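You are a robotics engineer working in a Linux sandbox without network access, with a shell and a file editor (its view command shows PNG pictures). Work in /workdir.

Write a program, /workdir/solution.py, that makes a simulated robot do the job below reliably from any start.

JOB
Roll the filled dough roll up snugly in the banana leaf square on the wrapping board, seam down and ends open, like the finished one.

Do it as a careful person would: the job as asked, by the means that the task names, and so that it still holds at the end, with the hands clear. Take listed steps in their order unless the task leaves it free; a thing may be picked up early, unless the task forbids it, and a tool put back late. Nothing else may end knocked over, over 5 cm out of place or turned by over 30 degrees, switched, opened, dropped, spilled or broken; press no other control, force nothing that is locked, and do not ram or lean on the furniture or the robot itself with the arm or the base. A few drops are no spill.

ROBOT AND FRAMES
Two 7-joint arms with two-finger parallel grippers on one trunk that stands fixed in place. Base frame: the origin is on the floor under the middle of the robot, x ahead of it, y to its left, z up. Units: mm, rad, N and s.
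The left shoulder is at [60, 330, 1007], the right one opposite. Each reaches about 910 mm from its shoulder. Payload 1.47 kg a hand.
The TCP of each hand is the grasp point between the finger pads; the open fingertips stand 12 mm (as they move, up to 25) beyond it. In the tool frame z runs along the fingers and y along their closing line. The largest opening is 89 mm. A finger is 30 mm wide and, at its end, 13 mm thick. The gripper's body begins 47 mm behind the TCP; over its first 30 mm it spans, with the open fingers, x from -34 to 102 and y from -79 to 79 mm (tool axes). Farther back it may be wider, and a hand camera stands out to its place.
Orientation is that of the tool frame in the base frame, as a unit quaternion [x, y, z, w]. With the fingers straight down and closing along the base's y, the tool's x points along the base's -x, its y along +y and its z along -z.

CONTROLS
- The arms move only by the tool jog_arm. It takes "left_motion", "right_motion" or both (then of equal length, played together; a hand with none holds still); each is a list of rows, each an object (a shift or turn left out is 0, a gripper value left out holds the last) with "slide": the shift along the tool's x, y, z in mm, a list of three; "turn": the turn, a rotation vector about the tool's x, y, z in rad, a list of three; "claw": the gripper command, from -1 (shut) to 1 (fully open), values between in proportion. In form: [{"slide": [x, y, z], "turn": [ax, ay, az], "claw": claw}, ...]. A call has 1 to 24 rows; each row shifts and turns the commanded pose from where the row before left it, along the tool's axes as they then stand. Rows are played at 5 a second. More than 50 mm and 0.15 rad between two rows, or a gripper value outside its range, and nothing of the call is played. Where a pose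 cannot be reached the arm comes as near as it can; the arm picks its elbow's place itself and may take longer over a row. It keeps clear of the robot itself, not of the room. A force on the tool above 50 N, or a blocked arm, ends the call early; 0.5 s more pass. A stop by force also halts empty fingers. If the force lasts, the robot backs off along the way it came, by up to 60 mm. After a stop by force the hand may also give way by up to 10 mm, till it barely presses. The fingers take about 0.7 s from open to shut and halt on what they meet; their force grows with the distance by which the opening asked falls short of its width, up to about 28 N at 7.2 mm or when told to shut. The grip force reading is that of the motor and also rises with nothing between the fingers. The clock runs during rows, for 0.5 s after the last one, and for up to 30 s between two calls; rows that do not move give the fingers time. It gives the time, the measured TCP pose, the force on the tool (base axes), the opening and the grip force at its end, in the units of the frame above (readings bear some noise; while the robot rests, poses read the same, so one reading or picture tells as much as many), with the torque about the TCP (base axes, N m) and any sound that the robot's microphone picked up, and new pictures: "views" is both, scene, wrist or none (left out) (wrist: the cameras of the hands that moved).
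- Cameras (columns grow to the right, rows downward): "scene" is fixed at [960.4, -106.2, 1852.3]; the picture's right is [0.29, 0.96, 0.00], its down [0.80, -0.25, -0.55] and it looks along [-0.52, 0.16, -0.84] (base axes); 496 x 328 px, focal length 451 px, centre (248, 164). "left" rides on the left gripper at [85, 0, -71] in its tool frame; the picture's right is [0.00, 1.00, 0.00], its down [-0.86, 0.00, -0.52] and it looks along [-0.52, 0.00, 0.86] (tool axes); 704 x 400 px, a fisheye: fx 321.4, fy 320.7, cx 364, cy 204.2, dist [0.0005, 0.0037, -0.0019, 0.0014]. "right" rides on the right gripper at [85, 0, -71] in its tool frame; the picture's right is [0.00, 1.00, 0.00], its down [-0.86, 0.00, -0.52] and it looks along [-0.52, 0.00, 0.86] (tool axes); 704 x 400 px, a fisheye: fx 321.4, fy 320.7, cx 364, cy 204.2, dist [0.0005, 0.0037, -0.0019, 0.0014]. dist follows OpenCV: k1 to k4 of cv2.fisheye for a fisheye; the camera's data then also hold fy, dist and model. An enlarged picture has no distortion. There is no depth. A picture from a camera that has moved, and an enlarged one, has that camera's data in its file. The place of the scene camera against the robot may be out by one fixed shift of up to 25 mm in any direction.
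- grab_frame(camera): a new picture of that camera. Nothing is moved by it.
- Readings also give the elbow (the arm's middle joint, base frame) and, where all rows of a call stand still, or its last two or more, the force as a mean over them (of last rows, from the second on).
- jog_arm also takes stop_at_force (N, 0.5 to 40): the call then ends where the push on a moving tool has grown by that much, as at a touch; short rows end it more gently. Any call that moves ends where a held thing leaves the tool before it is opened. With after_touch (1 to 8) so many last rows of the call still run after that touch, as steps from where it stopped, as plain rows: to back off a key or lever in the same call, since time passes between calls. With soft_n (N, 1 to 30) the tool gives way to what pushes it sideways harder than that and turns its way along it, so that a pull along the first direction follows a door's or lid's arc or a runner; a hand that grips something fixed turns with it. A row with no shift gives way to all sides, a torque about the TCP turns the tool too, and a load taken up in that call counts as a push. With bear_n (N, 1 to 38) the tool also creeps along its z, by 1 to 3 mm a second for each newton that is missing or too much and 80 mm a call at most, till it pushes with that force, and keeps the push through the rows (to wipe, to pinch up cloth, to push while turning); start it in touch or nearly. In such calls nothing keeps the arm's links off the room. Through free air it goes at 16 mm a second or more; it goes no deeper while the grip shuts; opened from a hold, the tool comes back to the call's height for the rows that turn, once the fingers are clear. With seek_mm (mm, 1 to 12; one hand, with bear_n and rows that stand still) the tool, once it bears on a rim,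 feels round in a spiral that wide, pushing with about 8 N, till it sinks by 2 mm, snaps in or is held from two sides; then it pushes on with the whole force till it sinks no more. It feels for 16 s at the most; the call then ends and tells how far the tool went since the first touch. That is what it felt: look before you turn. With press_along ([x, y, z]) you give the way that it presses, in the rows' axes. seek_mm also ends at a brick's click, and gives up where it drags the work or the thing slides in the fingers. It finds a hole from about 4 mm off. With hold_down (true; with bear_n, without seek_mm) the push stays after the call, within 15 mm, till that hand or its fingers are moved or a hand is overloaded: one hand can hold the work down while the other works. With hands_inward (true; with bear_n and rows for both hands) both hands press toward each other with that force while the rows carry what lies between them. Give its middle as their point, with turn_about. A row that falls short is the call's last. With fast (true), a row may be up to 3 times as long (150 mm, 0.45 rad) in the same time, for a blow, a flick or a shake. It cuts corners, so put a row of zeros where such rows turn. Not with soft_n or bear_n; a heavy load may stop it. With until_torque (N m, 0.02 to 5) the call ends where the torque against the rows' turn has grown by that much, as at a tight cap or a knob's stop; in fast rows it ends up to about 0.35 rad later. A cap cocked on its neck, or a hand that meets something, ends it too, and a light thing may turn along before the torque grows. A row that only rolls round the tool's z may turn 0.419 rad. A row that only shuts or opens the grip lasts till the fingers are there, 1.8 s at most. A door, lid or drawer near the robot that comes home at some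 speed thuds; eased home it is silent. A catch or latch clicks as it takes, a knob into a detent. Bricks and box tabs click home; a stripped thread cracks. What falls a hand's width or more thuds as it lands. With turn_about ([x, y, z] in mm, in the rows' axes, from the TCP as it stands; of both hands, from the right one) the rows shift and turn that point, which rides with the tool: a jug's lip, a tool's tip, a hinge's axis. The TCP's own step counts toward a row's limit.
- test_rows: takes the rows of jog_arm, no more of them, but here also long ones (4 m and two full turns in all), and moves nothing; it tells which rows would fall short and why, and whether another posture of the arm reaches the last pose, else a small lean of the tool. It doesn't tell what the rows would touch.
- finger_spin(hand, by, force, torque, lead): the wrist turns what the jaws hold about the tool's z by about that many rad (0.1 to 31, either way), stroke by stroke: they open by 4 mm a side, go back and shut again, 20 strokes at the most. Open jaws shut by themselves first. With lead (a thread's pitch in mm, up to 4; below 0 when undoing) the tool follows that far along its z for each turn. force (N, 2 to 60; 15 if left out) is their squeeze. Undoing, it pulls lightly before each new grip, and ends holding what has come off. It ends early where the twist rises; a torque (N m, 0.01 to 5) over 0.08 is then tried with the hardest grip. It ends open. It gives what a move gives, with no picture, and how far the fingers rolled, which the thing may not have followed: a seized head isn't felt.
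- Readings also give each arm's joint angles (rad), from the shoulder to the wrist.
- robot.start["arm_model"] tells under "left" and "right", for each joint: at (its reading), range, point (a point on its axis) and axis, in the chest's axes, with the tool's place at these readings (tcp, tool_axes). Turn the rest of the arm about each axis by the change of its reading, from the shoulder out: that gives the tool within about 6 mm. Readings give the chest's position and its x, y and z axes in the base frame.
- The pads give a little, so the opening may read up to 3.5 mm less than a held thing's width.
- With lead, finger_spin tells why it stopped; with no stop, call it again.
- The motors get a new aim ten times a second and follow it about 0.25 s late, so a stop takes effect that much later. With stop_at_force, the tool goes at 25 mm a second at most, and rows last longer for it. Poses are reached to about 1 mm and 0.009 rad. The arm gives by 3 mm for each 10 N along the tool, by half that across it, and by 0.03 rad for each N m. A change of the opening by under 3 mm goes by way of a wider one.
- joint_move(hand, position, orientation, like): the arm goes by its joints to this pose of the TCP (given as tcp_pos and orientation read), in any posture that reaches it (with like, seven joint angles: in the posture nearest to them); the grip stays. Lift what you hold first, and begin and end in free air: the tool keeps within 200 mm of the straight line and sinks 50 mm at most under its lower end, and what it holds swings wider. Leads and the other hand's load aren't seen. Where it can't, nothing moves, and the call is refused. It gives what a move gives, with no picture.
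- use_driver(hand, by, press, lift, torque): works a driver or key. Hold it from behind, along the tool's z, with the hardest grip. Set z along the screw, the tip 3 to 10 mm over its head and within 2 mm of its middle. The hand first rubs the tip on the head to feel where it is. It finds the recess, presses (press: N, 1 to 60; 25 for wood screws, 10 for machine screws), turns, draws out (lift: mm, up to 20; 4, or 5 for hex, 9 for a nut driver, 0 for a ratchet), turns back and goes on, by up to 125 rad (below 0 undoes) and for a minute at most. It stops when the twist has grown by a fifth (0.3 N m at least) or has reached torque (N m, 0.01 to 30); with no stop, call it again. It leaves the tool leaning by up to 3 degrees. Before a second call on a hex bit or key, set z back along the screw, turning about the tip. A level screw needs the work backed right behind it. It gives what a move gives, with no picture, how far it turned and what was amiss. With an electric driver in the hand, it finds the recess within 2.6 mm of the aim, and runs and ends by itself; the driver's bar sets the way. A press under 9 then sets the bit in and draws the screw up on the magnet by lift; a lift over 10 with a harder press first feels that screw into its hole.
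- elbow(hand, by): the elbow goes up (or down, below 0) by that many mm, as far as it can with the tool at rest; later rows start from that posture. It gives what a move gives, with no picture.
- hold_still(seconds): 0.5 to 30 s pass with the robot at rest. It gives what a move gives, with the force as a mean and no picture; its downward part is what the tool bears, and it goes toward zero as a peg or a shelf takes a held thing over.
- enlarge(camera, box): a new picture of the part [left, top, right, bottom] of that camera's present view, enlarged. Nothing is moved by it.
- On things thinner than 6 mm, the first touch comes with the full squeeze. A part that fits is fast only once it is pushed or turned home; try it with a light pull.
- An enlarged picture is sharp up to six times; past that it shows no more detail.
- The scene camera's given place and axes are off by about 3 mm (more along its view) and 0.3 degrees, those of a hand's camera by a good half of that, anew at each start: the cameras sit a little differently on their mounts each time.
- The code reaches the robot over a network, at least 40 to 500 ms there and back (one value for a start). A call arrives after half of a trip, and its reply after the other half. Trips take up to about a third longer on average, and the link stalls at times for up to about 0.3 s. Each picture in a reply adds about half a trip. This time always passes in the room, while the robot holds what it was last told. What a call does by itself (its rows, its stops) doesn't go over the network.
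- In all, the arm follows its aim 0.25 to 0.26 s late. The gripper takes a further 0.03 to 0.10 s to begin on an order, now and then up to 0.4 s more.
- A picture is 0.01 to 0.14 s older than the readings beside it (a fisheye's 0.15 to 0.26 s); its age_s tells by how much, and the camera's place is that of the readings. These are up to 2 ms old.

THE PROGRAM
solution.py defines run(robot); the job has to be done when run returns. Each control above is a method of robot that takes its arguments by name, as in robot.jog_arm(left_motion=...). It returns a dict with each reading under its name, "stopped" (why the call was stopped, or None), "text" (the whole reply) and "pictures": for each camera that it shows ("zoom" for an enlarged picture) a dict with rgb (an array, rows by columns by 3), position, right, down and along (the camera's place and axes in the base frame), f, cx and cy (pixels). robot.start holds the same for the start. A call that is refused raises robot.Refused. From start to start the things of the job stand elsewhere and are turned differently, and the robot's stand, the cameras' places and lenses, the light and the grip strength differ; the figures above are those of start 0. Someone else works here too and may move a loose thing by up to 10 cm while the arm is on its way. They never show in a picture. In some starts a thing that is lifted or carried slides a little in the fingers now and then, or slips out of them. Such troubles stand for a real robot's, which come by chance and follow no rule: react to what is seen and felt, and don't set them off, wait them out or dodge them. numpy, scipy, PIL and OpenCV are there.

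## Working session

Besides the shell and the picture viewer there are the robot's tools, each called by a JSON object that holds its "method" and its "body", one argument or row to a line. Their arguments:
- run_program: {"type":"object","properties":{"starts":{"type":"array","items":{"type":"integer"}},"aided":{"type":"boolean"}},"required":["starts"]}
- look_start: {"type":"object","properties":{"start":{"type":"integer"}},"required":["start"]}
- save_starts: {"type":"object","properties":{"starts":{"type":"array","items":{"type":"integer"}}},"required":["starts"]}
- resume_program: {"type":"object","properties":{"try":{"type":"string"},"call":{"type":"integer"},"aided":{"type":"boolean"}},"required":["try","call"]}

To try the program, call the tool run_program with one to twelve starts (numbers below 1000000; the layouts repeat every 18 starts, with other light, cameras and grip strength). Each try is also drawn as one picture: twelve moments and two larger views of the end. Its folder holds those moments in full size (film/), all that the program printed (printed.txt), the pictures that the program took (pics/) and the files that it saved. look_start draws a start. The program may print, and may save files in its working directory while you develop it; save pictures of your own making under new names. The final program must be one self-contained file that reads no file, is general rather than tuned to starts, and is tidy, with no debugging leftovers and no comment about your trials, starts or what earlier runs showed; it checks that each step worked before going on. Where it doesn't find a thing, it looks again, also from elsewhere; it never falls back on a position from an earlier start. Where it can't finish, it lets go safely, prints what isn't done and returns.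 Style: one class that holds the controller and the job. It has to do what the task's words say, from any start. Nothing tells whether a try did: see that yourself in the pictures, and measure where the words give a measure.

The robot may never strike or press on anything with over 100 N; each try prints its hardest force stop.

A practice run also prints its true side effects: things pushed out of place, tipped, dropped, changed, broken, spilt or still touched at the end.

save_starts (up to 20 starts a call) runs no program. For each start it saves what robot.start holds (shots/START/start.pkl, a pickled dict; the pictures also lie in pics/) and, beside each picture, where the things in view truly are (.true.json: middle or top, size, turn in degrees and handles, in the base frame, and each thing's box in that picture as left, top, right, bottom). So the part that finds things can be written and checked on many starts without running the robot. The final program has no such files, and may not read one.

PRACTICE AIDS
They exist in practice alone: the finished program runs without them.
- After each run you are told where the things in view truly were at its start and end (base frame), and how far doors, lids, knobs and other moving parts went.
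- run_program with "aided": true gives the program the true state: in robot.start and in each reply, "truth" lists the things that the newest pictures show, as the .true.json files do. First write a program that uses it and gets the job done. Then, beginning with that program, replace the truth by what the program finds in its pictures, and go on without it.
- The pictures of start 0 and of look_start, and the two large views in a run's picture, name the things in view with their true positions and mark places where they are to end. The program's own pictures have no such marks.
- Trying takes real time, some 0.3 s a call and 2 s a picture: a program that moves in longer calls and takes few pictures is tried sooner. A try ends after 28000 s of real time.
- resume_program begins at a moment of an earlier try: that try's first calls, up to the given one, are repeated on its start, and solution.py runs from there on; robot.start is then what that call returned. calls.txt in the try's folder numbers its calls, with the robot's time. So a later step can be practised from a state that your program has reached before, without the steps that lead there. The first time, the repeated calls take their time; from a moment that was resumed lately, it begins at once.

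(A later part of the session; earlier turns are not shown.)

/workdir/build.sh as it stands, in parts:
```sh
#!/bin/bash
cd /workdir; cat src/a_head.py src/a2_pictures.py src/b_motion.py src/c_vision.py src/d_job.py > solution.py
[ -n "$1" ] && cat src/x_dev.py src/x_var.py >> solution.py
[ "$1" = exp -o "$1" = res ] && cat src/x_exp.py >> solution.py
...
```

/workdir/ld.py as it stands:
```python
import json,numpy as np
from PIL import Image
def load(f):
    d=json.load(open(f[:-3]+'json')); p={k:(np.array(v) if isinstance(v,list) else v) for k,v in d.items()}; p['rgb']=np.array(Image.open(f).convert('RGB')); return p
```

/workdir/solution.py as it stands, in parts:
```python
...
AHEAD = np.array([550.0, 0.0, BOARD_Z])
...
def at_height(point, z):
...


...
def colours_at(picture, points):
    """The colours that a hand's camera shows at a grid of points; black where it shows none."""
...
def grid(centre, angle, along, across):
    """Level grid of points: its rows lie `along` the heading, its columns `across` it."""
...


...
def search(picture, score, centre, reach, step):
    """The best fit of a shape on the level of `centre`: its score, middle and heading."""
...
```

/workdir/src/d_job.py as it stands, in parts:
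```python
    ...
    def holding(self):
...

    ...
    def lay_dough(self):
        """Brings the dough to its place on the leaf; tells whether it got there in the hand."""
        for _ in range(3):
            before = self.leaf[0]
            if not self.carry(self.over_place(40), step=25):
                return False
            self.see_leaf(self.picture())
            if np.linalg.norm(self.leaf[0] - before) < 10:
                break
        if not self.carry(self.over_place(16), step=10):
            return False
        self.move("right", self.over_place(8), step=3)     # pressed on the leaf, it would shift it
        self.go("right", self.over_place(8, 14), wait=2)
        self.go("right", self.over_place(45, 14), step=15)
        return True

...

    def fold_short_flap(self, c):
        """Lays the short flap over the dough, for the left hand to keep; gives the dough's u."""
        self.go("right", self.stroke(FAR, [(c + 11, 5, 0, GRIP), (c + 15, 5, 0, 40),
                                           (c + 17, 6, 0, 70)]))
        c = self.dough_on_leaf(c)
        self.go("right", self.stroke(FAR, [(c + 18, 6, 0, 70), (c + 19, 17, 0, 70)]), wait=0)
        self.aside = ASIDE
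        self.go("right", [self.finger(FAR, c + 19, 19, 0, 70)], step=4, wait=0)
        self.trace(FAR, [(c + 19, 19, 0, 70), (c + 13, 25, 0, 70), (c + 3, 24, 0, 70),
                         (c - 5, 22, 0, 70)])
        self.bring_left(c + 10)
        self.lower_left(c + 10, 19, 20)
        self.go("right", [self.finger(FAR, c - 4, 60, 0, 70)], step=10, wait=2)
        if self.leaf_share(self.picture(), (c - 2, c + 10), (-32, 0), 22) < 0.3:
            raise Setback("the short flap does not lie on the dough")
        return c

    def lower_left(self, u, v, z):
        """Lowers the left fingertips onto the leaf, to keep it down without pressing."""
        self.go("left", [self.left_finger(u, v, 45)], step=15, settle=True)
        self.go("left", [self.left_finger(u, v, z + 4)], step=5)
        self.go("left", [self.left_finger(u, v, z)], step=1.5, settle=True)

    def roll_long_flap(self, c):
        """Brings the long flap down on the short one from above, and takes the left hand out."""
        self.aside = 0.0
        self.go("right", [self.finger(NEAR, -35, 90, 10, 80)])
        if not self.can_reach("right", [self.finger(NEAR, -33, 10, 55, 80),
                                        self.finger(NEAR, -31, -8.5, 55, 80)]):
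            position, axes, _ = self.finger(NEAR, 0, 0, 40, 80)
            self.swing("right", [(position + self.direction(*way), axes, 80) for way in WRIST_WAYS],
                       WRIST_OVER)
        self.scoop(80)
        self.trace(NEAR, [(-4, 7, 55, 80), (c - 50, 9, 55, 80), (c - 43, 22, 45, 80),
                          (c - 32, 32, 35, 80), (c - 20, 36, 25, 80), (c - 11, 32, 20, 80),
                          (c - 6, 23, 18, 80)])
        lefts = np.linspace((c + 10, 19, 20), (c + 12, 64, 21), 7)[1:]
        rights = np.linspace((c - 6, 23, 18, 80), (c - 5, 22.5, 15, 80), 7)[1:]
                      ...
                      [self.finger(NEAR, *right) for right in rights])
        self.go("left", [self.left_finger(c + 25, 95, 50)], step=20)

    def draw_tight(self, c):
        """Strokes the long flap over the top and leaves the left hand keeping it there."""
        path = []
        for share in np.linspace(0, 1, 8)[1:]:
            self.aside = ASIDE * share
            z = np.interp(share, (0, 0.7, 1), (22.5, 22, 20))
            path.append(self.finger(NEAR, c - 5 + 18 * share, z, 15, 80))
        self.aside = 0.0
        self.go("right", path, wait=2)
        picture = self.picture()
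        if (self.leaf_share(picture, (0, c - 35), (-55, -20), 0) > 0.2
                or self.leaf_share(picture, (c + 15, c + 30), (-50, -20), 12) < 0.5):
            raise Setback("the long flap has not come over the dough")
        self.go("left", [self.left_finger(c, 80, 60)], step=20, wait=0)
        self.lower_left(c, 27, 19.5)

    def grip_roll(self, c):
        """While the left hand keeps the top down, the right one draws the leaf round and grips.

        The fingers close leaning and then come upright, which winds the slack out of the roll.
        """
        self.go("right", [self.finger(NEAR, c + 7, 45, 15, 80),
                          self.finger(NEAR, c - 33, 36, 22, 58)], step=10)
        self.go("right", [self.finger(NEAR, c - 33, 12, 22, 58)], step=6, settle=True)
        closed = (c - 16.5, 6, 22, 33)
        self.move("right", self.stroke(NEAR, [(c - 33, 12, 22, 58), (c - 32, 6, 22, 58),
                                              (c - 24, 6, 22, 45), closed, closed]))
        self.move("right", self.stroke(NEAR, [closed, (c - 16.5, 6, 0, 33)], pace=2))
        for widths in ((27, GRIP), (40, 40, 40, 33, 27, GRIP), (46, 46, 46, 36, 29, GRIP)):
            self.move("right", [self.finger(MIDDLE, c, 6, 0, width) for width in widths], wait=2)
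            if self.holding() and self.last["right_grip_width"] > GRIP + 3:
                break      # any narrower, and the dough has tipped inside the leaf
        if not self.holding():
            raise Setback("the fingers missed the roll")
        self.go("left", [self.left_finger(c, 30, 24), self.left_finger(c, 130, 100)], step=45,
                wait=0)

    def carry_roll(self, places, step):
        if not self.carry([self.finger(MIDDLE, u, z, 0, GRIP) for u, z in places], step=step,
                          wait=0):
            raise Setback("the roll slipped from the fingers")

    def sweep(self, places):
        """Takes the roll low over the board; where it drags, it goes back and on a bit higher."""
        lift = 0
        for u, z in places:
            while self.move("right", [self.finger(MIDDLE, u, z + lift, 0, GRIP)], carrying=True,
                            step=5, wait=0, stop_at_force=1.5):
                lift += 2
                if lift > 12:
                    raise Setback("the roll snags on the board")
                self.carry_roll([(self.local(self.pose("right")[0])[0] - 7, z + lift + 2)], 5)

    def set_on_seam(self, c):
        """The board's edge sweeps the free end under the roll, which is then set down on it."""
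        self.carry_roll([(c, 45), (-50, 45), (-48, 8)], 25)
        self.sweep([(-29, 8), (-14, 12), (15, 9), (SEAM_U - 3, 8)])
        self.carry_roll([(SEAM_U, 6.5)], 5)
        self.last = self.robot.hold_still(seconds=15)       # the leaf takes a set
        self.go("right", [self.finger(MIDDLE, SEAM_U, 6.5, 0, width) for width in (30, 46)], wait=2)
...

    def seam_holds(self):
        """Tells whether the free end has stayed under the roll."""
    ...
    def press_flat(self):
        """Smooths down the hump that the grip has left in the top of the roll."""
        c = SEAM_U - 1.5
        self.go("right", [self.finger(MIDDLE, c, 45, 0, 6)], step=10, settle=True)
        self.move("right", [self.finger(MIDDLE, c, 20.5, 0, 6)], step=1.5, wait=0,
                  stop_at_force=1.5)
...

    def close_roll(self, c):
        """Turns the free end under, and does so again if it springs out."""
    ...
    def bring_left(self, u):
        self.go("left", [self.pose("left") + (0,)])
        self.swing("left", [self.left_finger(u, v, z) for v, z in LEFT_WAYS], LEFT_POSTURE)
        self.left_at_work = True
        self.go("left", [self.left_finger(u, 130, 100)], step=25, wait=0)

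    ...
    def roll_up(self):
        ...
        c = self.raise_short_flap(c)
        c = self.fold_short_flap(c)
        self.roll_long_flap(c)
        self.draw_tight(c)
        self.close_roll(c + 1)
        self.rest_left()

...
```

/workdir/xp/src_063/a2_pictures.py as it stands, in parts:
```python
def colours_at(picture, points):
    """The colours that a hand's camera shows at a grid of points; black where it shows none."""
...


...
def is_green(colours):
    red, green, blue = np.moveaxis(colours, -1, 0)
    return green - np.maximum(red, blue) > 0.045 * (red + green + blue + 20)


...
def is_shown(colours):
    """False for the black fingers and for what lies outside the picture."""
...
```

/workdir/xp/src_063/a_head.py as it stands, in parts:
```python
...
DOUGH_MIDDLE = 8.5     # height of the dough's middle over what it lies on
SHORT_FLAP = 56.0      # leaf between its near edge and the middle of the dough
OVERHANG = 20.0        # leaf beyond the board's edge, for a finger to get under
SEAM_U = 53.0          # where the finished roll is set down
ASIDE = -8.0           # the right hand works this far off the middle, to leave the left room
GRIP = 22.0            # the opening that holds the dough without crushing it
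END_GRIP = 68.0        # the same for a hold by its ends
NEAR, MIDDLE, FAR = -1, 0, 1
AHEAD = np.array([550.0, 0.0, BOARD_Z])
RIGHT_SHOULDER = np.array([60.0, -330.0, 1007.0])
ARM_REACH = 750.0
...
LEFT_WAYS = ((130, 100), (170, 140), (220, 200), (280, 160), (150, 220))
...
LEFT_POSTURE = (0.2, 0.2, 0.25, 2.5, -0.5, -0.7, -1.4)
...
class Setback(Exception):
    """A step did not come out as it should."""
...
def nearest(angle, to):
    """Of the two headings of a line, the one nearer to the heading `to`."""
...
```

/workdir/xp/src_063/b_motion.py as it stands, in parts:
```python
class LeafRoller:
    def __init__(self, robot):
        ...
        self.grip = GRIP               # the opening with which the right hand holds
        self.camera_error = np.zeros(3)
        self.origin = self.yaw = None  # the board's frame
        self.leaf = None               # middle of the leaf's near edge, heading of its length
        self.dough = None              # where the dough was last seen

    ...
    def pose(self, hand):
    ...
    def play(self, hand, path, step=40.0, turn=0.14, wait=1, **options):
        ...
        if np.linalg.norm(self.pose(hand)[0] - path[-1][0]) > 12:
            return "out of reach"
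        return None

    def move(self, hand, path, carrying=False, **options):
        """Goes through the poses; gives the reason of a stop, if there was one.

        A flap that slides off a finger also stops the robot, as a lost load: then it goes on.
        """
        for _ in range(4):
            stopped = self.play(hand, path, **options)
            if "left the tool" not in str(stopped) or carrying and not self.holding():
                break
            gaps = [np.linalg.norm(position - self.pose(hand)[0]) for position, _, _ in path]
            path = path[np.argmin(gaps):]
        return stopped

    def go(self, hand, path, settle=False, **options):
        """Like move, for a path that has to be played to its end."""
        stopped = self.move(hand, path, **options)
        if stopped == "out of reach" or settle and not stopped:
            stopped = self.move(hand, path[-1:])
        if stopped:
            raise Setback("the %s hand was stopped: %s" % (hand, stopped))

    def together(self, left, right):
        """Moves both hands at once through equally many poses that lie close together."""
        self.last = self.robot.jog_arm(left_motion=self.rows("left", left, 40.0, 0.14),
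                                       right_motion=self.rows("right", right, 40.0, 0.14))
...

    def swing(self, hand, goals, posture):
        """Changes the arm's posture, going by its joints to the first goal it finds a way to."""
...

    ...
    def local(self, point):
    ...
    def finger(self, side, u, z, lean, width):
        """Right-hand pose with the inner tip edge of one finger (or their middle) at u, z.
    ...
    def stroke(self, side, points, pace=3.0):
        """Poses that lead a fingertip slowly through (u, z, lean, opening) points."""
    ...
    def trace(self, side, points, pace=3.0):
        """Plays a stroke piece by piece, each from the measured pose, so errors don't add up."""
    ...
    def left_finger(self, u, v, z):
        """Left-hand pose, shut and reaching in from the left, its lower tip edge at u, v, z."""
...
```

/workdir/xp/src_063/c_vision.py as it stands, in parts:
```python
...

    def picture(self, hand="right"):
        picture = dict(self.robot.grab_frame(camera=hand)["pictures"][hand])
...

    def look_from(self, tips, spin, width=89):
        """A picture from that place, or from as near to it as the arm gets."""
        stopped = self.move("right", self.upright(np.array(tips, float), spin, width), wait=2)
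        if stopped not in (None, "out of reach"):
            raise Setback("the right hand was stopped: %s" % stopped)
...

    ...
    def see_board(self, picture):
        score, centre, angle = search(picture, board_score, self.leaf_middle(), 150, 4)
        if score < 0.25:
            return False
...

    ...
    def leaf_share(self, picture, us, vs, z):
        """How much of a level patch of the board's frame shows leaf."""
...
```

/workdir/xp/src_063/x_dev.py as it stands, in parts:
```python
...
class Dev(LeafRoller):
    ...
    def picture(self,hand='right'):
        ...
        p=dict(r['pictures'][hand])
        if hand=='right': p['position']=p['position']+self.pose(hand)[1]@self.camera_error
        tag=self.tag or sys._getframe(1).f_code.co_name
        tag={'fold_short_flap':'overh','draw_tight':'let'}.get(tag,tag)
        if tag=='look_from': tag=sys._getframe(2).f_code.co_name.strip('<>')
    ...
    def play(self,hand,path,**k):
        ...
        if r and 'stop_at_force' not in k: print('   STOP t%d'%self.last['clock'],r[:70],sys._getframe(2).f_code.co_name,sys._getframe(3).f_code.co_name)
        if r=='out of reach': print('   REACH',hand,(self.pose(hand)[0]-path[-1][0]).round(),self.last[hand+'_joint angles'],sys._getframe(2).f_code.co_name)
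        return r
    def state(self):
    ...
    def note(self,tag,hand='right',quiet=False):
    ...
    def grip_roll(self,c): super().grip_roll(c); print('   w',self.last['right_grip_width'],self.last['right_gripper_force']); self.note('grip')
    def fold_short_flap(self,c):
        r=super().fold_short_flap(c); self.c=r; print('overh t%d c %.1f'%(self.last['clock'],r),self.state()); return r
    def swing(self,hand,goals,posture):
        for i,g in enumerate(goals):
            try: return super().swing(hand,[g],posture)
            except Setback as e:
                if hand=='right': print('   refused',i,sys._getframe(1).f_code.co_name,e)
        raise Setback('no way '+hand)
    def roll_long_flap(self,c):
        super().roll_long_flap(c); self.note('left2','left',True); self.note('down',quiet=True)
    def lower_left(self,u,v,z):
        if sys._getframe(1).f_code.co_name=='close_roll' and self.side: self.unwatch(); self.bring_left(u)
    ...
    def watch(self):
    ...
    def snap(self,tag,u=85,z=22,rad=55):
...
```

View /workdir/runs/065_start41/film.png

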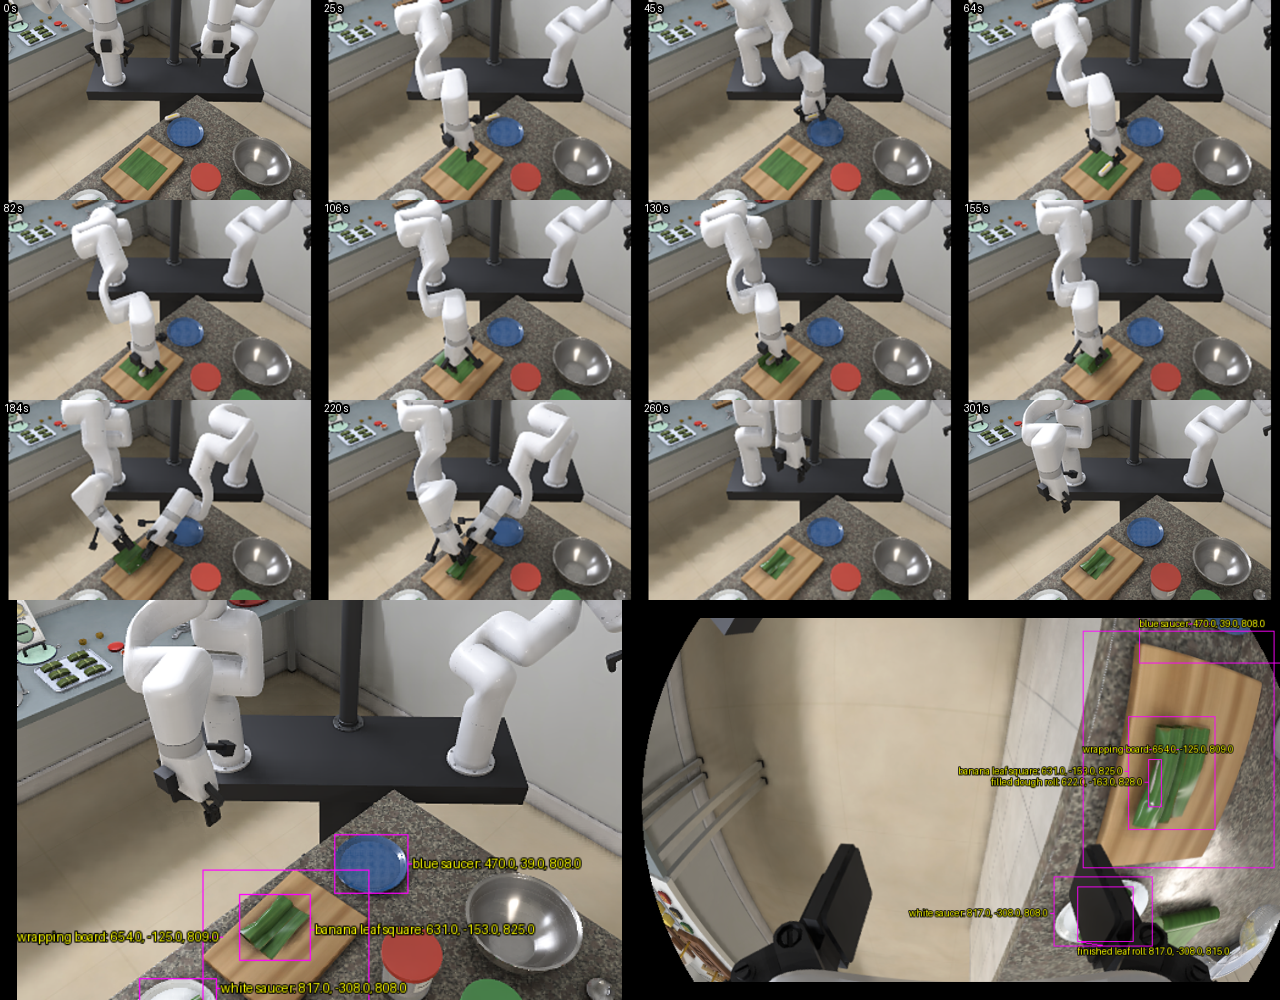

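{"method": "save_starts", "body": {
  "starts": [1000,1001,1002,1003,1004,1005,1006,1007,1008,1009,1010,1011,1012,1013,1014,1015,1016,1017,1018,1019]
}}

```text
shots/1000: start.pkl, pics/000_scene.true.json, pics/000_right.true.json, pics/000_left.true.json
shots/1001: start.pkl, pics/000_scene.true.json, pics/000_right.true.json, pics/000_left.true.json
shots/1002: start.pkl, pics/000_scene.true.json, pics/000_right.true.json, pics/000_left.true.json
shots/1003: start.pkl, pics/000_scene.true.json, pics/000_right.true.json, pics/000_left.true.json
shots/1004: start.pkl, pics/000_scene.true.json, pics/000_right.true.json, pics/000_left.true.json
shots/1005: start.pkl, pics/000_scene.true.json, pics/000_right.true.json, pics/000_left.true.json
shots/1006: start.pkl, pics/000_scene.true.json, pics/000_right.true.json, pics/000_left.true.json
shots/1007: start.pkl, pics/000_scene.true.json, pics/000_right.true.json, pics/000_left.true.json
shots/1008: start.pkl, pics/000_scene.true.json, pics/000_right.true.json, pics/000_left.true.json
shots/1009: start.pkl, pics/000_scene.true.json, pics/000_right.true.json, pics/000_left.true.json
shots/1010: start.pkl, pics/000_scene.true.json, pics/000_right.true.json, pics/000_left.true.json
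shots/1011: start.pkl, pics/000_scene.true.json, pics/000_right.true.json, pics/000_left.true.json
shots/1012: start.pkl, pics/000_scene.true.json, pics/000_right.true.json, pics/000_left.true.json
shots/1013: start.pkl, pics/000_scene.true.json, pics/000_right.true.json, pics/000_left.true.json
shots/1014: start.pkl, pics/000_scene.true.json, pics/000_right.true.json, pics/000_left.true.json
shots/1015: start.pkl, pics/000_scene.true.json, pics/000_right.true.json, pics/000_left.true.json
shots/1016: start.pkl, pics/000_scene.true.json, pics/000_right.true.json, pics/000_left.true.json
shots/1017: start.pkl, pics/000_scene.true.json, pics/000_right.true.json, pics/000_left.true.json
shots/1018: start.pkl, pics/000_scene.true.json, pics/000_right.true.json, pics/000_left.true.json
shots/1019: start.pkl, pics/000_scene.true.json, pics/000_right.true.json, pics/000_left.true.json
```

{"method": "save_starts", "body": {
  "starts": [1020,1021,1022,1023,1024,1025,1026,1027,1028,1029,1030,1031,1032,1033,1034,1035,1036,1037,1038,1039]
}}

```text
shots/1020: start.pkl, pics/000_scene.true.json, pics/000_right.true.json, pics/000_left.true.json
shots/1021: start.pkl, pics/000_scene.true.json, pics/000_right.true.json, pics/000_left.true.json
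shots/1022: start.pkl, pics/000_scene.true.json, pics/000_right.true.json, pics/000_left.true.json
shots/1023: start.pkl, pics/000_scene.true.json, pics/000_right.true.json, pics/000_left.true.json
shots/1024: start.pkl, pics/000_scene.true.json, pics/000_right.true.json, pics/000_left.true.json
shots/1025: start.pkl, pics/000_scene.true.json, pics/000_right.true.json, pics/000_left.true.json
shots/1026: start.pkl, pics/000_scene.true.json, pics/000_right.true.json, pics/000_left.true.json
shots/1027: start.pkl, pics/000_scene.true.json, pics/000_right.true.json, pics/000_left.true.json
shots/1028: start.pkl, pics/000_scene.true.json, pics/000_right.true.json, pics/000_left.true.json
shots/1029: start.pkl, pics/000_scene.true.json, pics/000_right.true.json, pics/000_left.true.json
shots/1030: start.pkl, pics/000_scene.true.json, pics/000_right.true.json, pics/000_left.true.json
shots/1031: start.pkl, pics/000_scene.true.json, pics/000_right.true.json, pics/000_left.true.json
shots/1032: start.pkl, pics/000_scene.true.json, pics/000_right.true.json, pics/000_left.true.json
shots/1033: start.pkl, pics/000_scene.true.json, pics/000_right.true.json, pics/000_left.true.json
shots/1034: start.pkl, pics/000_scene.true.json, pics/000_right.true.json, pics/000_left.true.json
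shots/1035: start.pkl, pics/000_scene.true.json, pics/000_right.true.json, pics/000_left.true.json
shots/1036: start.pkl, pics/000_scene.true.json, pics/000_right.true.json, pics/000_left.true.json
shots/1037: start.pkl, pics/000_scene.true.json, pics/000_right.true.json, pics/000_left.true.json
shots/1038: start.pkl, pics/000_scene.true.json, pics/000_right.true.json, pics/000_left.true.json
shots/1039: start.pkl, pics/000_scene.true.json, pics/000_right.true.json, pics/000_left.true.json
```

```bash
cd /workdir; ls shots | tr '\n' ' '; ls shots/1000 shots/1000/pics
```

```text
0 1 10 1000 1001 1002 1003 1004 1005 1006 1007 1008 1009 1010 1011 1012 1013 1014 1015 1016 1017 1018 1019 1020 1021 1022 1023 1024 1025 1026 1027 1028 1029 1030 1031 1032 1033 1034 1035 1036 1037 1038 1039 11 12 13 14 15 16 17 2 3 4 5 6 7 8 9 shots/1000:
pics
start.pkl

shots/1000/pics:
000_left.json
000_left.png
000_left.true.json
000_right.json
000_right.png
000_right.true.json
000_scene.json
000_scene.png
000_scene.true.json
```

```bash
cd /workdir; cat > col.py <<'E'
import pickle,glob,json,numpy as np
from solution import *
from ld import load
def ratio(c): 
    c=c.reshape(-1,3); c=c[c.max(1)>40]; T=c.sum(1)+20
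    return np.median(c,0), np.median((c[:,0]-c[:,1])/T), np.median((c[:,0]-c[:,2])/T), np.median((c[:,1]-np.maximum(c[:,0],c[:,2]))/T)
rows=[]
for s in sorted(glob.glob('shots/*'),key=lambda s:int(s[6:])):
    p=pickle.load(open(s+'/start.pkl','rb'))['pictures']['right']
    T={}
    for cam in ('scene','left','right'):
        j=json.load(open(s+'/pics/000_%s.true.json'%cam)); j=j if isinstance(j,list) else j.get('things',j)
        T.update({t['name']:t for t in j})
    b=T['wrapping board']; a=np.radians(b['yaw']+90); c=at_height(b['centre'],818.)
    w=ratio(colours_at(p,grid(c,a,np.arange(-80,80,4),np.r_[-120:-70:4,70:120:4]))); l=ratio(colours_at(p,grid(c,a,np.arange(-60,60,4),np.arange(-45,45,4))))
    f=ratio(colours_at(p,grid(c,a,np.arange(-300,-240,4),np.arange(-100,100,4))))
    sc,cen,ang=search(p,leaf_score,AHEAD,450,4); ds,dc,da=search(p,dough_score,AHEAD,520,3); D=T.get('filled dough roll')
    print(s[6:],'wood',w[0].round(),'%.3f %.3f'%w[1:3],'leaf %.3f'%l[3],'floor %.3f %.3f'%f[1:3],'| leaf %.2f err %d | dough %.2f err %d'%(sc,np.linalg.norm(cen-c),ds,np.linalg.norm((dc-D['centre'])[:2]) if D else -1),flush=True)
E
time python3 col.py
```

```text
0 wood [176. 140. 100.] 0.083 0.174 leaf 0.101 floor 0.032 0.077 | leaf 0.76 err 7 | dough 2.62 err 4
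1 wood [191. 153. 107.] 0.082 0.177 leaf 0.064 floor 0.037 0.102 | leaf 0.56 err 6 | dough 2.46 err 2
2 wood [174. 140. 102.] 0.077 0.165 leaf 0.125 floor 0.026 0.062 | leaf 0.81 err 6 | dough 1.11 err 8
3 wood [165. 126.  89.] 0.098 0.188 leaf 0.084 floor 0.042 0.083 | leaf 0.77 err 3 | dough 1.92 err 3
4 wood [119.  94.  67.] 0.084 0.173 leaf 0.102 floor 0.027 0.069 | leaf 0.85 err 6 | dough 1.32 err 10Traceback (most recent call last):
  File "/workdir/col.py", line 14, in <module>
    b=T['wrapping board']; a=np.radians(b['yaw']+90); c=at_height(b['centre'],818.)
      ~^^^^^^^^^^^^^^^^^^
KeyError: 'wrapping board'

real	0m21.391s
user	0m17.945s
sys	0m2.208s
```

```bash
cd /workdir; python3 - <<'E'
s=open('col.py').read()
s=s.replace("    b=T['wrapping board'];","    if 'banana leaf square' not in T: print(s,'no leaf'); continue\n    P=np.array(T['banana leaf square']['corners']); e=P[2]-P[1]; e=e if np.linalg.norm(e)>130 else P[1]-P[0]; b=dict(centre=P.mean(0),yaw=np.degrees(nearest(np.arctan2(e[1],e[0]),.5))-90);")
open('col.py','w').write(s)
E
time python3 col.py
```

```text
0 wood [176. 141. 100.] 0.082 0.174 leaf 0.103 floor 0.032 0.077 | leaf 0.76 err 4 | dough 2.62 err 4
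1 wood [191. 153. 107.] 0.082 0.177 leaf 0.065 floor 0.037 0.102 | leaf 0.56 err 3 | dough 2.46 err 2
2 wood [174. 140. 102.] 0.077 0.165 leaf 0.126 floor 0.026 0.062 | leaf 0.81 err 3 | dough 1.11 err 8
3 wood [165. 126.  89.] 0.098 0.188 leaf 0.085 floor 0.042 0.083 | leaf 0.77 err 1 | dough 1.92 err 3
4 wood [119.  94.  67.] 0.084 0.173 leaf 0.103 floor 0.027 0.069 | leaf 0.85 err 4 | dough 1.32 err 10
5 wood [129. 102.  71.] 0.084 0.179 leaf 0.131 floor 0.024 0.062 | leaf 0.86 err 0 | dough 1.57 err 5
6 wood [175. 134.  91.] 0.098 0.199 leaf 0.110 floor 0.036 0.087 | leaf 0.85 err 2 | dough 1.27 err 7
7 wood [133. 105.  74.] 0.084 0.177 leaf 0.121 floor 0.027 0.066 | leaf 0.89 err 0 | dough 2.33 err 1
8 wood [172. 139.  97.] 0.077 0.174 leaf 0.144 floor 0.022 0.063 | leaf 0.89 err 3 | dough 1.92 err 7
9 wood [169. 130.  89.] 0.095 0.197 leaf 0.092 floor 0.042 0.093 | leaf 0.83 err 2 | dough 1.74 err 3
10 wood [175. 134.  90.] 0.097 0.201 leaf 0.125 floor 0.043 0.099 | leaf 0.89 err 1 | dough 2.83 err 5
11 wood [163. 128.  89.] 0.088 0.185 leaf 0.116 floor 0.034 0.078 | leaf 0.87 err 2 | dough 2.94 err 6
12 wood [230. 178. 126.] 0.092 0.188 leaf 0.086 floor 0.042 0.096 | leaf 0.83 err 3 | dough 2.82 err 6
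13 wood [185. 145. 107.] 0.089 0.171 leaf 0.105 floor 0.037 0.070 | leaf 0.87 err 2 | dough 2.06 err 4
14 wood [188. 152. 106.] 0.067 0.159 leaf 0.094 floor 0.009 0.036 | leaf 0.72 err 8 | dough 1.50 err 12
15 wood [163. 125.  90.] 0.096 0.183 leaf 0.072 floor 0.044 0.097 | leaf 0.74 err 4 | dough 2.06 err 7
16 wood [181. 144.  97.] 0.084 0.189 leaf 0.125 floor 0.029 0.080 | leaf 0.88 err 2 | dough 2.87 err 4
17 wood [156. 122.  88.] 0.089 0.176 leaf 0.120 floor 0.031 0.069 | leaf 0.87 err 1 | dough 2.12 err 3
1000 wood [145. 113.  76.] 0.091 0.196 leaf 0.134 floor 0.034 0.092 | leaf 0.89 err 1 | dough 2.93 err 1
1001 wood [167. 138. 101.] 0.068 0.155 leaf 0.120 floor 0.018 0.053 | leaf 0.84 err 6 | dough 2.81 err 7
1002 wood [173. 138. 104.] 0.080 0.161 leaf 0.087 floor 0.036 0.080 | leaf 0.83 err 3 | dough 3.24 err 4
1003 wood [153. 114.  76.] 0.108 0.212 leaf 0.121 floor 0.045 0.097 | leaf 0.82 err 2 | dough 1.20 err 8
1004 wood [163. 129.  95.] 0.082 0.165 leaf 0.069 floor 0.033 0.074 | leaf 0.75 err 5 | dough 1.56 err 8
1005 wood [138. 111.  80.] 0.079 0.167 leaf 0.119 floor 0.025 0.061 | leaf 0.87 err 3 | dough 1.68 err 8
1006 wood [165. 128.  93.] 0.089 0.176 leaf 0.109 floor 0.032 0.075 | leaf 0.87 err 3 | dough 2.99 err 2
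1007 wood [180. 144. 101.] 0.080 0.178 leaf 0.131 floor 0.027 0.069 | leaf 0.89 err 3 | dough 1.61 err 5
1008 wood [149. 120.  90.] 0.077 0.156 leaf 0.132 floor 0.021 0.044 | leaf 0.87 err 1 | dough 2.79 err 4
1009 wood [164. 135.  98.] 0.070 0.159 leaf 0.109 floor 0.019 0.060 | leaf 0.79 err 2 | dough 2.63 err 2
1010 wood [149. 112.  73.] 0.104 0.213 leaf 0.093 floor 0.047 0.107 | leaf 0.83 err 3 | dough 1.49 err 4
1011 wood [151. 128.  92.] 0.059 0.151 leaf 0.077 floor 0.015 0.070 | leaf 0.71 err 4 | dough 2.07 err 2
1012 wood [174. 143. 102.] 0.070 0.162 leaf 0.116 floor 0.019 0.059 | leaf 0.86 err 1 | dough 1.46 err 5
1013 wood [150. 125.  90.] 0.066 0.153 leaf 0.099 floor 0.006 0.023 | leaf 0.64 err 5 | dough 1.27 err 5
1014 wood [163. 123.  87.] 0.100 0.192 leaf 0.103 floor 0.038 0.079 | leaf 0.86 err 2 | dough 1.09 err 5
1015 wood [135. 110.  88.] 0.069 0.133 leaf 0.112 floor 0.015 0.033 | leaf 0.68 err 3 | dough 1.94 err 5
1016 wood [161. 128.  84.] 0.084 0.195 leaf 0.140 floor nan nan | leaf 0.89 err 1 | dough 1.45 err 9
1017 wood [178. 144.  97.] 0.077 0.185 leaf 0.134 floor 0.021 0.073 | leaf 0.76 err 5 | dough 1.22 err 11
1018 wood [164. 126.  88.] 0.097 0.192 leaf 0.130 floor nan nan | leaf 0.91 err 1 | dough 2.61 err 6
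1019 wood [171. 123.  80.] 0.122 0.230 leaf 0.062 floor 0.067 0.130 | leaf 0.61 err 2 | dough 1.17 err 5
1020 wood [156. 123.  85.] 0.087 0.186 leaf 0.134 floor 0.031 0.073 | leaf 0.81 err 3 | dough 3.18 err 6
1021 wood [158. 131.  97.] 0.068 0.151 leaf 0.114 floor 0.016 0.056 | leaf 0.83 err 3 | dough 1.54 err 4
1022 wood [172. 136.  99.] 0.084 0.171 leaf 0.099 floor 0.031 0.068 | leaf 0.85 err 3 | dough 1.73 err 6
1023 wood [115.  94.  63.] 0.073 0.178 leaf 0.154 floor 0.020 0.067 | leaf 0.77 err 3 | dough 1.35 err 7
1024 wood [151. 120.  84.] 0.082 0.178 leaf 0.120 floor 0.026 0.076 | leaf 0.86 err 3 | dough 2.63 err 5
1025 wood [150. 119.  83.] 0.086 0.181 leaf 0.124 floor 0.029 0.072 | leaf 0.91 err 4 | dough 1.88 err 5
1026 wood [177. 136.  95.] 0.097 0.193 leaf 0.096 floor 0.042 0.092 | leaf 0.77 err 4 | dough 2.83 err 7
1027 wood [168. 138. 100.] 0.070 0.158 leaf 0.110 floor 0.019 0.059 | leaf 0.82 err 2 | dough 2.94 err 4
1028 wood [164. 129.  93.] 0.085 0.170 leaf 0.043 floor 0.043 0.107 | leaf 0.27 err 4 | dough 1.59 err 1
1029 wood [173. 142. 103.] 0.072 0.159 leaf 0.104 floor 0.021 0.060 | leaf 0.82 err 4 | dough 2.05 err 8
1030 wood [171. 143. 105.] 0.062 0.149 leaf 0.135 floor 0.012 0.044 | leaf 0.84 err 1 | dough 1.49 err 8
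1031 wood [147. 117.  81.] 0.082 0.181 leaf 0.131 floor 0.013 0.038 | leaf 0.75 err 2 | dough 1.47 err 5
1032 wood [180. 141.  96.] 0.091 0.193 leaf 0.120 floor 0.031 0.076 | leaf 0.88 err 2 | dough 1.52 err 7
1033 wood [207. 164. 113.] 0.085 0.186 leaf 0.099 floor 0.032 0.087 | leaf 0.85 err 3 | dough 1.61 err 5
1034 wood [132.  99.  61.] 0.106 0.228 leaf 0.130 floor nan nan | leaf 0.94 err 1 | dough 1.99 err 2
1035 wood [153. 116.  82.] 0.101 0.193 leaf 0.094 floor 0.042 0.082 | leaf 0.86 err 1 | dough 2.02 err 1
1036 wood [162. 127.  92.] 0.087 0.176 leaf 0.139 floor 0.028 0.059 | leaf 0.88 err 3 | dough 2.84 err 8
1037 wood [160. 130.  93.] 0.076 0.169 leaf 0.117 floor 0.022 0.063 | leaf 0.87 err 3 | dough 3.43 err 4
1038 wood [154. 126.  86.] 0.073 0.176 leaf 0.136 floor 0.020 0.066 | leaf 0.88 err 4 | dough 3.37 err 6
1039 wood [140. 112.  85.] 0.079 0.156 leaf 0.137 floor 0.021 0.041 | leaf 0.77 err 3 | dough 1.32 err 8
numpy/_core/fromnumeric.py:3860: RuntimeWarning: Mean of empty slice.
  return _methods._mean(a, axis=axis, dtype=dtype,
numpy/_core/_methods.py:136: RuntimeWarning: invalid value encountered in divide
  ret = um.true_divide(
numpy/_core/_methods.py:144: RuntimeWarning: invalid value encountered in divide
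  ret = ret.dtype.type(ret / rcount)

real	3m54.759s
user	3m35.767s
sys	0m17.621s
```

```bash
cd /workdir; cat > col2.py <<'E'
import pickle,glob,json,numpy as np
from solution import *
R=[]
for s in sorted(glob.glob('shots/*'),key=lambda s:int(s[6:])):
    p=pickle.load(open(s+'/start.pkl','rb'))['pictures']['right']
    T={}
    for cam in ('scene','left','right'):
        j=json.load(open(s+'/pics/000_%s.true.json'%cam)); j=j if isinstance(j,list) else j.get('things',j)
        T.update({t['name']:t for t in j})
    P=np.array(T['banana leaf square']['corners']); e=P[2]-P[1]; e=e if np.linalg.norm(e)>130 else P[1]-P[0]; a=nearest(np.arctan2(e[1],e[0]),.5); c=P.mean(0)
    w=colours_at(p,grid(c,a,np.arange(-80,80,4),np.r_[-120:-70:4,70:120:4])).reshape(-1,3); w=w[w.max(1)>55]; w=np.median(w/w.mean(1,keepdims=True),0)
    x=p['rgb'].reshape(-1,3)*1.; x=x[(x.max(1)>55)&(x.max(1)<250)]; g=np.median(x/x.mean(1,keepdims=True),0); g2=x.mean(0)/x.mean()
    R.append((w,w/g,w/g2,g))
R=np.array(R)
for k in range(4):
    q=R[:,k]; q=q/q.sum(1,keepdims=True); a=q[:,0]-q[:,1]; b=q[:,0]-q[:,2]
    print(k,R[:,k].mean(0).round(3),'rg %.3f sd %.4f [%.3f %.3f]  rb %.3f sd %.4f [%.3f %.3f]'%(a.mean(),a.std(),a.min(),a.max(),b.mean(),b.std(),b.min(),b.max()))
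E
python3 col2.py
```

```text
0 [1.276 1.009 0.714] rg 0.089 sd 0.0127 [0.064 0.129]  rb 0.188 sd 0.0199 [0.141 0.244]
1 [1.163 0.996 0.806] rg 0.056 sd 0.0058 [0.041 0.070]  rb 0.120 sd 0.0138 [0.078 0.151]
2 [1.172 0.991 0.799] rg 0.061 sd 0.0057 [0.047 0.076]  rb 0.126 sd 0.0107 [0.092 0.145]
3 [1.098 1.013 0.886] rg 0.029 sd 0.0109 [0.011 0.068]  rb 0.071 sd 0.0189 [0.029 0.132]
```

```bash
cd /workdir; python3 - <<'E'
def sub(f,old,new):
    s=open(f).read(); assert s.count(old)==1,(f,old,s.count(old)); open(f,'w').write(s.replace(old,new))
sub('src/a_head.py','SHORT_FLAP = 56.0 ','SHORT_FLAP = 57.0 ')
sub('src/a_head.py','AHEAD = np.array','ROOM_TINT = np.array([1.09, 1.02, 0.89])   # the mean colour that pictures are balanced to\nAHEAD = np.array')
sub('src/a2_pictures.py','def colours_at(','''def white_balance(picture):
    """The gains that take a camera's colour cast out."""
    colours = picture["rgb"].reshape(-1, 3)
    mean = colours[is_shown(colours) & (colours.max(1) < 250)].mean(0)
    return ROOM_TINT * mean.mean() / mean


def colours_at(''')
sub('src/a2_pictures.py','> 0.045 * (red','> 0.035 * (red')
sub('src/b_motion.py','        self.camera_error = np.zeros(3)\n','        self.camera_error = np.zeros(3)\n        self.gains = white_balance(robot.start["pictures"]["right"])\n')
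s=open('src/c_vision.py').read()
old=s[s.index('    def picture('):s.index('    def look_from')]
sub('src/c_vision.py',old,'''    def picture(self):
        picture = self.robot.grab_frame(camera="right")["pictures"]["right"]
        return dict(picture, rgb=(picture["rgb"] * self.gains).astype("f4"),
                    position=picture["position"] + self.pose("right")[1] @ self.camera_error)

''')
sub('src/c_vision.py','if score < 0.25:','if score < 0.2:')
sub('src/x_dev.py',"        if hand=='right': p['position']=p['position']+self.pose(hand)[1]@self.camera_error\n","        if hand=='right': p['position']=p['position']+self.pose(hand)[1]@self.camera_error; p['rgb']=np.clip(p['rgb']*self.gains,0,255).astype('u1')\n")
# retry in move
s=open('src/b_motion.py').read()
old=s[s.index('    def move('):s.index('    def together')]
sub('src/b_motion.py',old,'''    def move(self, hand, path, carrying=False, **options):
        """Goes through the poses; gives the reason of a stop, if there was one.

        A flap that slides off a finger also stops the robot, as a lost load: then it goes on.
        """
        for _ in range(4):
            stopped = self.play(hand, path, **options)
            if "left the tool" not in str(stopped) or carrying and not self.holding():
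                break
            gaps = [np.linalg.norm(position - self.pose(hand)[0]) for position, _, _ in path]
            path = path[np.argmin(gaps):]
        if stopped == OUT_OF_REACH:
            stopped = self.play(hand, path[-1:], **options)
        return stopped

    def go(self, hand, path, settle=False, **options):
        """Like move, for a path that has to be played to its end."""
        stopped = self.move(hand, path, **options)
        if settle and not stopped:
            stopped = self.move(hand, path[-1:])
        if stopped:
            raise Setback("the %s hand was stopped: %s" % (hand, stopped))

''')
sub('src/b_motion.py','return "out of reach"','return OUT_OF_REACH')
sub('src/c_vision.py','(None, "out of reach")','(None, OUT_OF_REACH)')
sub('src/a_head.py','NEAR, MIDDLE, FAR = -1, 0, 1\n','NEAR, MIDDLE, FAR = -1, 0, 1\nOUT_OF_REACH = "out of reach"\n')

s=open('src/d_job.py').read()
old=s[s.index('    def fold_short_flap'):s.index('    def lower_left')]
sub('src/d_job.py',old,'''    def loosen_grip(self, c):
        """Lets the dough go, the short flap leaning on the far finger; gives the dough's u."""
        self.go("right", self.stroke(FAR, [(c + 11, 5, 0, GRIP), (c + 15, 5, 0, 40),
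                                           (c + 17, 6, 0, 70)]))
        return self.dough_on_leaf(c)

    def fold_short_flap(self, c):
        """Lays the short flap over the dough; tells whether the left hand keeps it there."""
        self.go("right", self.stroke(FAR, [(c + 18, 6, 0, 70), (c + 19, 17, 0, 70)]), wait=0)
        self.aside = ASIDE
        self.go("right", [self.finger(FAR, c + 19, 19, 0, 70)], step=4, wait=0)
        self.trace(FAR, [(c + 19, 19, 0, 70), (c + 13, 25, 0, 70), (c + 3, 24, 0, 70),
                         (c - 5, 22, 0, 70)])
        self.bring_left(c + 10)
        self.lower_left(c + 10, 19, 20)
        self.go("right", [self.finger(FAR, c - 4, 60, 0, 70)], step=10, wait=2)
        self.aside = 0.0
        return self.leaf_share(self.picture(), (c - 2, c + 10), (-32, 0), 22) > 0.3

''')
sub('src/d_job.py','''        """Brings the long flap down on the short one from above, and takes the left hand out."""
        self.aside = 0.0
''','''        """Brings the long flap down on the short one from above, and takes the left hand out.

        Tells whether the short flap has stayed under it.
        """
''')
sub('src/d_job.py','''        self.go("left", [self.left_finger(c + 25, 95, 50)], step=20)

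''','''        self.go("left", [self.left_finger(c + 25, 95, 50)], step=20)
        return self.leaf_share(self.picture(), (c + 39, c + 46), (-50, -20), 20) < 0.3

''')
s=open('src/d_job.py').read()
old=s[s.index('    def draw_tight'):s.index('    def grip_roll')]
sub('src/d_job.py',old,'''    def draw_tight(self, c):
        """Strokes the long flap over the top; tells whether it lies over the dough."""
        path = []
        for share in np.linspace(0, 1, 8)[1:]:
            self.aside = ASIDE * share
            z = np.interp(share, (0, 0.7, 1), (22.5, 22, 20))
            path.append(self.finger(NEAR, c - 5 + 18 * share, z, 15, 80))
        self.aside = 0.0
        self.go("right", path, wait=2)
        picture = self.picture()
        return (self.leaf_share(picture, (0, c - 35), (-55, -20), 0) < 0.2
                and self.leaf_share(picture, (c + 15, c + 30), (-50, -20), 12) > 0.5)

    def reopen(self, c):
        """Lets both flaps spring open and puts the far finger behind the short one again.

        That flap keeps some of its bend, so its edge stands up for the finger to lift.
        """
        self.go("left", [self.left_finger(c + 10, 130, 100)], step=20, wait=0)
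        self.go("right", [self.finger(NEAR, c - 20, 45, 15, 80),
                          self.finger(NEAR, c - 60, 50, 15, 80),
                          self.finger(FAR, c + 20, 75, 0, 87)], step=8, wait=3)
        c = self.dough_on_leaf(c)
        self.go("right", [self.finger(FAR, c + 68, 60, 0, 87)], step=15, wait=0)
        self.go("right", [self.finger(FAR, c + 68, 4, 0, 87)], step=8, settle=True)
        self.trace(FAR, [(c + 68, 4, 0, 87), (c + 56, 4, 0, 75), (c + 40, 16, 0, 59),
                         (c + 25, 8, 0, 44), (c + 16, 5, 0, 33), (c + 17, 6, 0, 70)])
        return self.dough_on_leaf(c)

    def fold_flaps(self, c):
        """Folds one flap over the other, for the left hand to keep; gives the dough's u."""
        for _ in range(4):
            if self.fold_short_flap(c) and self.roll_long_flap(c) and self.draw_tight(c):
                self.go("left", [self.left_finger(c, 80, 60)], step=20, wait=0)
                return c
            print("A flap has sprung back; folding both again.")
            c = self.reopen(c)
        raise Setback("the flaps do not stay on the dough")

''')
sub('src/d_job.py','''        for _ in range(3):
            self.grip_roll(c)
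            self.set_on_seam(c)
''','''        for _ in range(3):
            self.lower_left(c, 27, 19.5)
            self.grip_roll(c + 1)
            self.set_on_seam(c + 1)
''')
sub('src/d_job.py','''            c = SEAM_U - 1
            self.lower_left(c, 27, 19.5)
''','''            c = SEAM_U - 2
''')
sub('src/d_job.py','''        c = self.fold_short_flap(c)
        self.roll_long_flap(c)
        self.draw_tight(c)
        self.close_roll(c + 1)
''','''        c = self.loosen_grip(c)
        c = self.fold_flaps(c)
        self.close_roll(c)
''')
sub('src/d_job.py','''        self.go("left", [self.pose("left") + (0,)])
        self.swing("left", [self.left_finger(u, v, z) for v, z in LEFT_WAYS], LEFT_POSTURE)
        self.left_at_work = True
''','''        if not self.left_at_work:
            self.go("left", [self.pose("left") + (0,)])
            self.swing("left", [self.left_finger(u, v, z) for v, z in LEFT_WAYS], LEFT_POSTURE)
            self.left_at_work = True
''')
sub('src/d_job.py','''        self.carry_roll([(c, 45), (-50, 45), (-48, 8)], 25)
        self.sweep([(-29, 8), (-14, 12), (15, 9), (SEAM_U - 3, 8)])
''','''        self.carry_roll([(c, 45), (-50, 45), (-48, 8)], 25)
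        self.carry_roll([(-29, 8), (-14, 12)], 6)
        self.sweep([(15, 9), (SEAM_U - 3, 8.5)])
''')
s=open('src/d_job.py').read()
old=s[s.index('    def sweep'):s.index('    def set_on_seam')]
sub('src/d_job.py',old,'''    def sweep(self, places):
        """Takes the roll low over the board; where it drags, it goes on a bit higher."""
        lift = 0
        for u, z in places:
            while self.move("right", [self.finger(MIDDLE, u, z + lift, 0, GRIP)], carrying=True,
                            step=5, wait=0, stop_at_force=1.5):
                lift += 1.5
                if lift > 10:
                    raise Setback("the roll drags on the board")
                self.carry_roll([(self.local(self.pose("right")[0])[0], z + lift + 1)], 5)

''')
s=open('src/x_dev.py').read()
old=s[s.index('    def fold_short_flap'):s.index('    def swing')]
sub('src/x_dev.py',old,'''    def fold_short_flap(self,c):
        self.c=c; r=super().fold_short_flap(c); print('overh t%d c %.1f'%(self.last['clock'],c),self.state()); return r
    def draw_tight(self,c):
        r=super().draw_tight(c); print('let',self.state()); return r
    def dough_on_leaf(self,c):
        r=super().dough_on_leaf(c)
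        if sys._getframe(1).f_code.co_name=='reopen': print('reopen c %.1f'%r,self.state())
        return r
''')
sub('src/x_dev.py',"""        super().roll_long_flap(c); self.note('left2','left',True); self.note('down',quiet=True)
""","""        r=super().roll_long_flap(c)
        if globals().get('REFOLD') and not getattr(self,'rf',0): self.rf=1; return False
        return r
""")
sub('src/x_dev.py',"'draw_tight':'let'}","'draw_tight':'let','roll_long_flap':'down'}")
sub('src/x_dev.py',"self.last[hand+'_joint angles'],sys._getframe(2).f_code.co_name)","self.last[hand+'_joint angles'],sys._getframe(2).f_code.co_name,self.last['text'][:400])")
E
cat > src/x_exp.py <<'E'
class Dev(Dev):
    def survey(self): return LeafRoller.survey(self)
    def set_on_seam(self,c):
        self.carry_roll([(c,45)],25); self.watch(); self.left_at_work=False
        self.carry_roll([(-50,45)],25); self.note('hang'); self.snap('hang',-35,25,60)
        for i,(u,z) in enumerate([(-48,8),(-38,8),(-29,8),(-21,10),(-14,12),(0,10.5)]):
            self.carry_roll([(u,z)],12 if i==0 else 6); self.note('sw%d'%i); self.snap('sw%d'%i,-25,5,60)
        self.sweep([(15, 9), (SEAM_U - 3, 8.5)])
        self.carry_roll([(SEAM_U, 6.5)], 5)
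        self.go("right", [self.finger(MIDDLE, SEAM_U, 6.5, 0, width) for width in (30, 46)], wait=2)
        self.go("right", [self.finger(MIDDLE, SEAM_U, 70, 0, 46)], step=12)
    def resume(self,c):
        globals()['REFOLD']=1
        c=self.fold_flaps(c); self.lower_left(c,27,19.5); self.grip_roll(c+1); self.set_on_seam(c+1); self.seam_holds()
E
./build.sh res
```

```text
(no output)
```

{"method": "resume_program", "body": {
  "try": "065_start45",
  "call": 67,
  "aided": true
}}

```text
start 45: the program ran to its end; ended at 342 s after 122 calls; force stops 1, the hardest at 50 N; side effects: none; picture: runs/070_start45/film.png
truly, at the start (base frame, mm): banana leaf square middle [615.0, -148.0, 818.0]; filled dough roll middle [461.0, 132.0, 813.0], turned 16.0 degrees; blue saucer middle [468.0, 86.0, 808.0], turned 129.0 degrees; wrapping board middle [617.0, -146.0, 809.0], turned -47.0 degrees; steel mixing bowl middle [615.0, 262.0, 845.0], turned 135.0 degrees; starch tub lid middle [693.0, 57.0, 897.0], turned 135.0 degrees
truly, at the end (base frame, mm): banana leaf square middle [588.0, -180.0, 830.0]; filled dough roll middle [588.0, -182.0, 827.0], turned -56.0 degrees; wrapping board middle [618.0, -146.0, 809.0], turned -47.0 degrees; blue saucer middle [468.0, 86.0, 808.0], turned 129.0 degrees; starch tub lid middle [693.0, 57.0, 897.0], turned 135.0 degrees; starch tub middle [693.0, 57.0, 850.0], turned 135.0 degrees; finished leaf roll middle [781.0, -343.0, 815.0], turned -53.0 degrees; white saucer middle [781.0, -343.0, 808.0], turned 135.0 degrees; steel mixing bowl middle [615.0, 262.0, 845.0], turned 135.0 degrees; bean tub lid middle [788.0, 173.0, 897.0], turned 135.0 degrees; bean tub middle [788.0, 173.0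, 850.0], turned 135.0 degrees
start  t139 (-21 -55 -3) (93 -59 44) (-18 60 0) (95 56 45) top 45 D [71.  -0.3  9. ] y1 t6
overh t166 c 70.5 (-21 -55 -3) (84 -58 12) (-18 60 0) (87 56 3) top 32 D [71.  -0.3  9. ] y1 t6
A flap has sprung back; folding both again.
reopen c 72.4 (-19 -54 -9) (123 -59 22) (-15 60 -1) (121 55 29) top 29 D [71.9 -0.8  9. ] y1 t6
reopen c 72.3 (-19 -54 -8) (92 -59 44) (-16 61 -1) (91 56 44) top 44 D [71.  -0.3  9. ] y1 t6
overh t238 c 72.3 (-19 -54 -9) (84 -58 6) (-15 60 -1) (88 57 8) top 32 D [71.9 -0.8  9. ] y1 t6
let (45 -57 8) (101 -61 14) (48 57 12) (107 55 12) top 20 D [72.4  0.   9. ] y1 t6
   STOP t294 stopped in row 1 (left hand): the force on the tool passed its limit a grip_roll grip_roll
   hold? False 26.4 0.2 stopped in row 1 (left hand): the force on the tool passed i t 294.5
   w 26.1 10.9
grip   t303 (58 -61 12) (104 -64 0) (54 53 13) (111 51 0) top 30 D [73.8 -6.9  9. ] y0 t13
hang   t312 (-64 -63 44) (-27 -65 29) (-68 51 50) (-18 50 26) top 69 D [-49.1  -8.4  48. ] y0 t13
sw0    t316 (-64 -63 6) (-27 -65 -9) (-68 51 12) (-18 49 -13) top 31 D [-49.1  -8.4  10. ] y0 t13
sw1    t319 (-53 -62 8) (-15 -64 -8) (-58 52 13) (-9 50 -13) top 32 D [-37.7  -7.6  11. ] y0 t13
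sw2    t321 (-44 -62 7) (-7 -64 -8) (-49 52 14) (-9 51 -9) top 31 D [-30.5  -7.7  11. ] y0 t13
sw3    t324 (-37 -62 10) (-5 -64 -8) (-38 53 15) (-5 52 9) top 34 D [-21.1  -8.   13. ] y0 t13
sw4    t327 (-31 -64 11) (-2 -64 15) (-33 51 17) (1 50 10) top 35 D [-14.4  -8.9  15. ] y1 t13
sw5    t330 (-15 -63 9) (13 -63 17) (-20 51 16) (20 51 10) top 33 D [-0. -9. 13.] y0 t13
roll t340 31..67 (31 -63 15) (66 -63 8) (30 52 12) (68 51 14) top 25 D [50.2 -7.9  9. ] y0 t8
```

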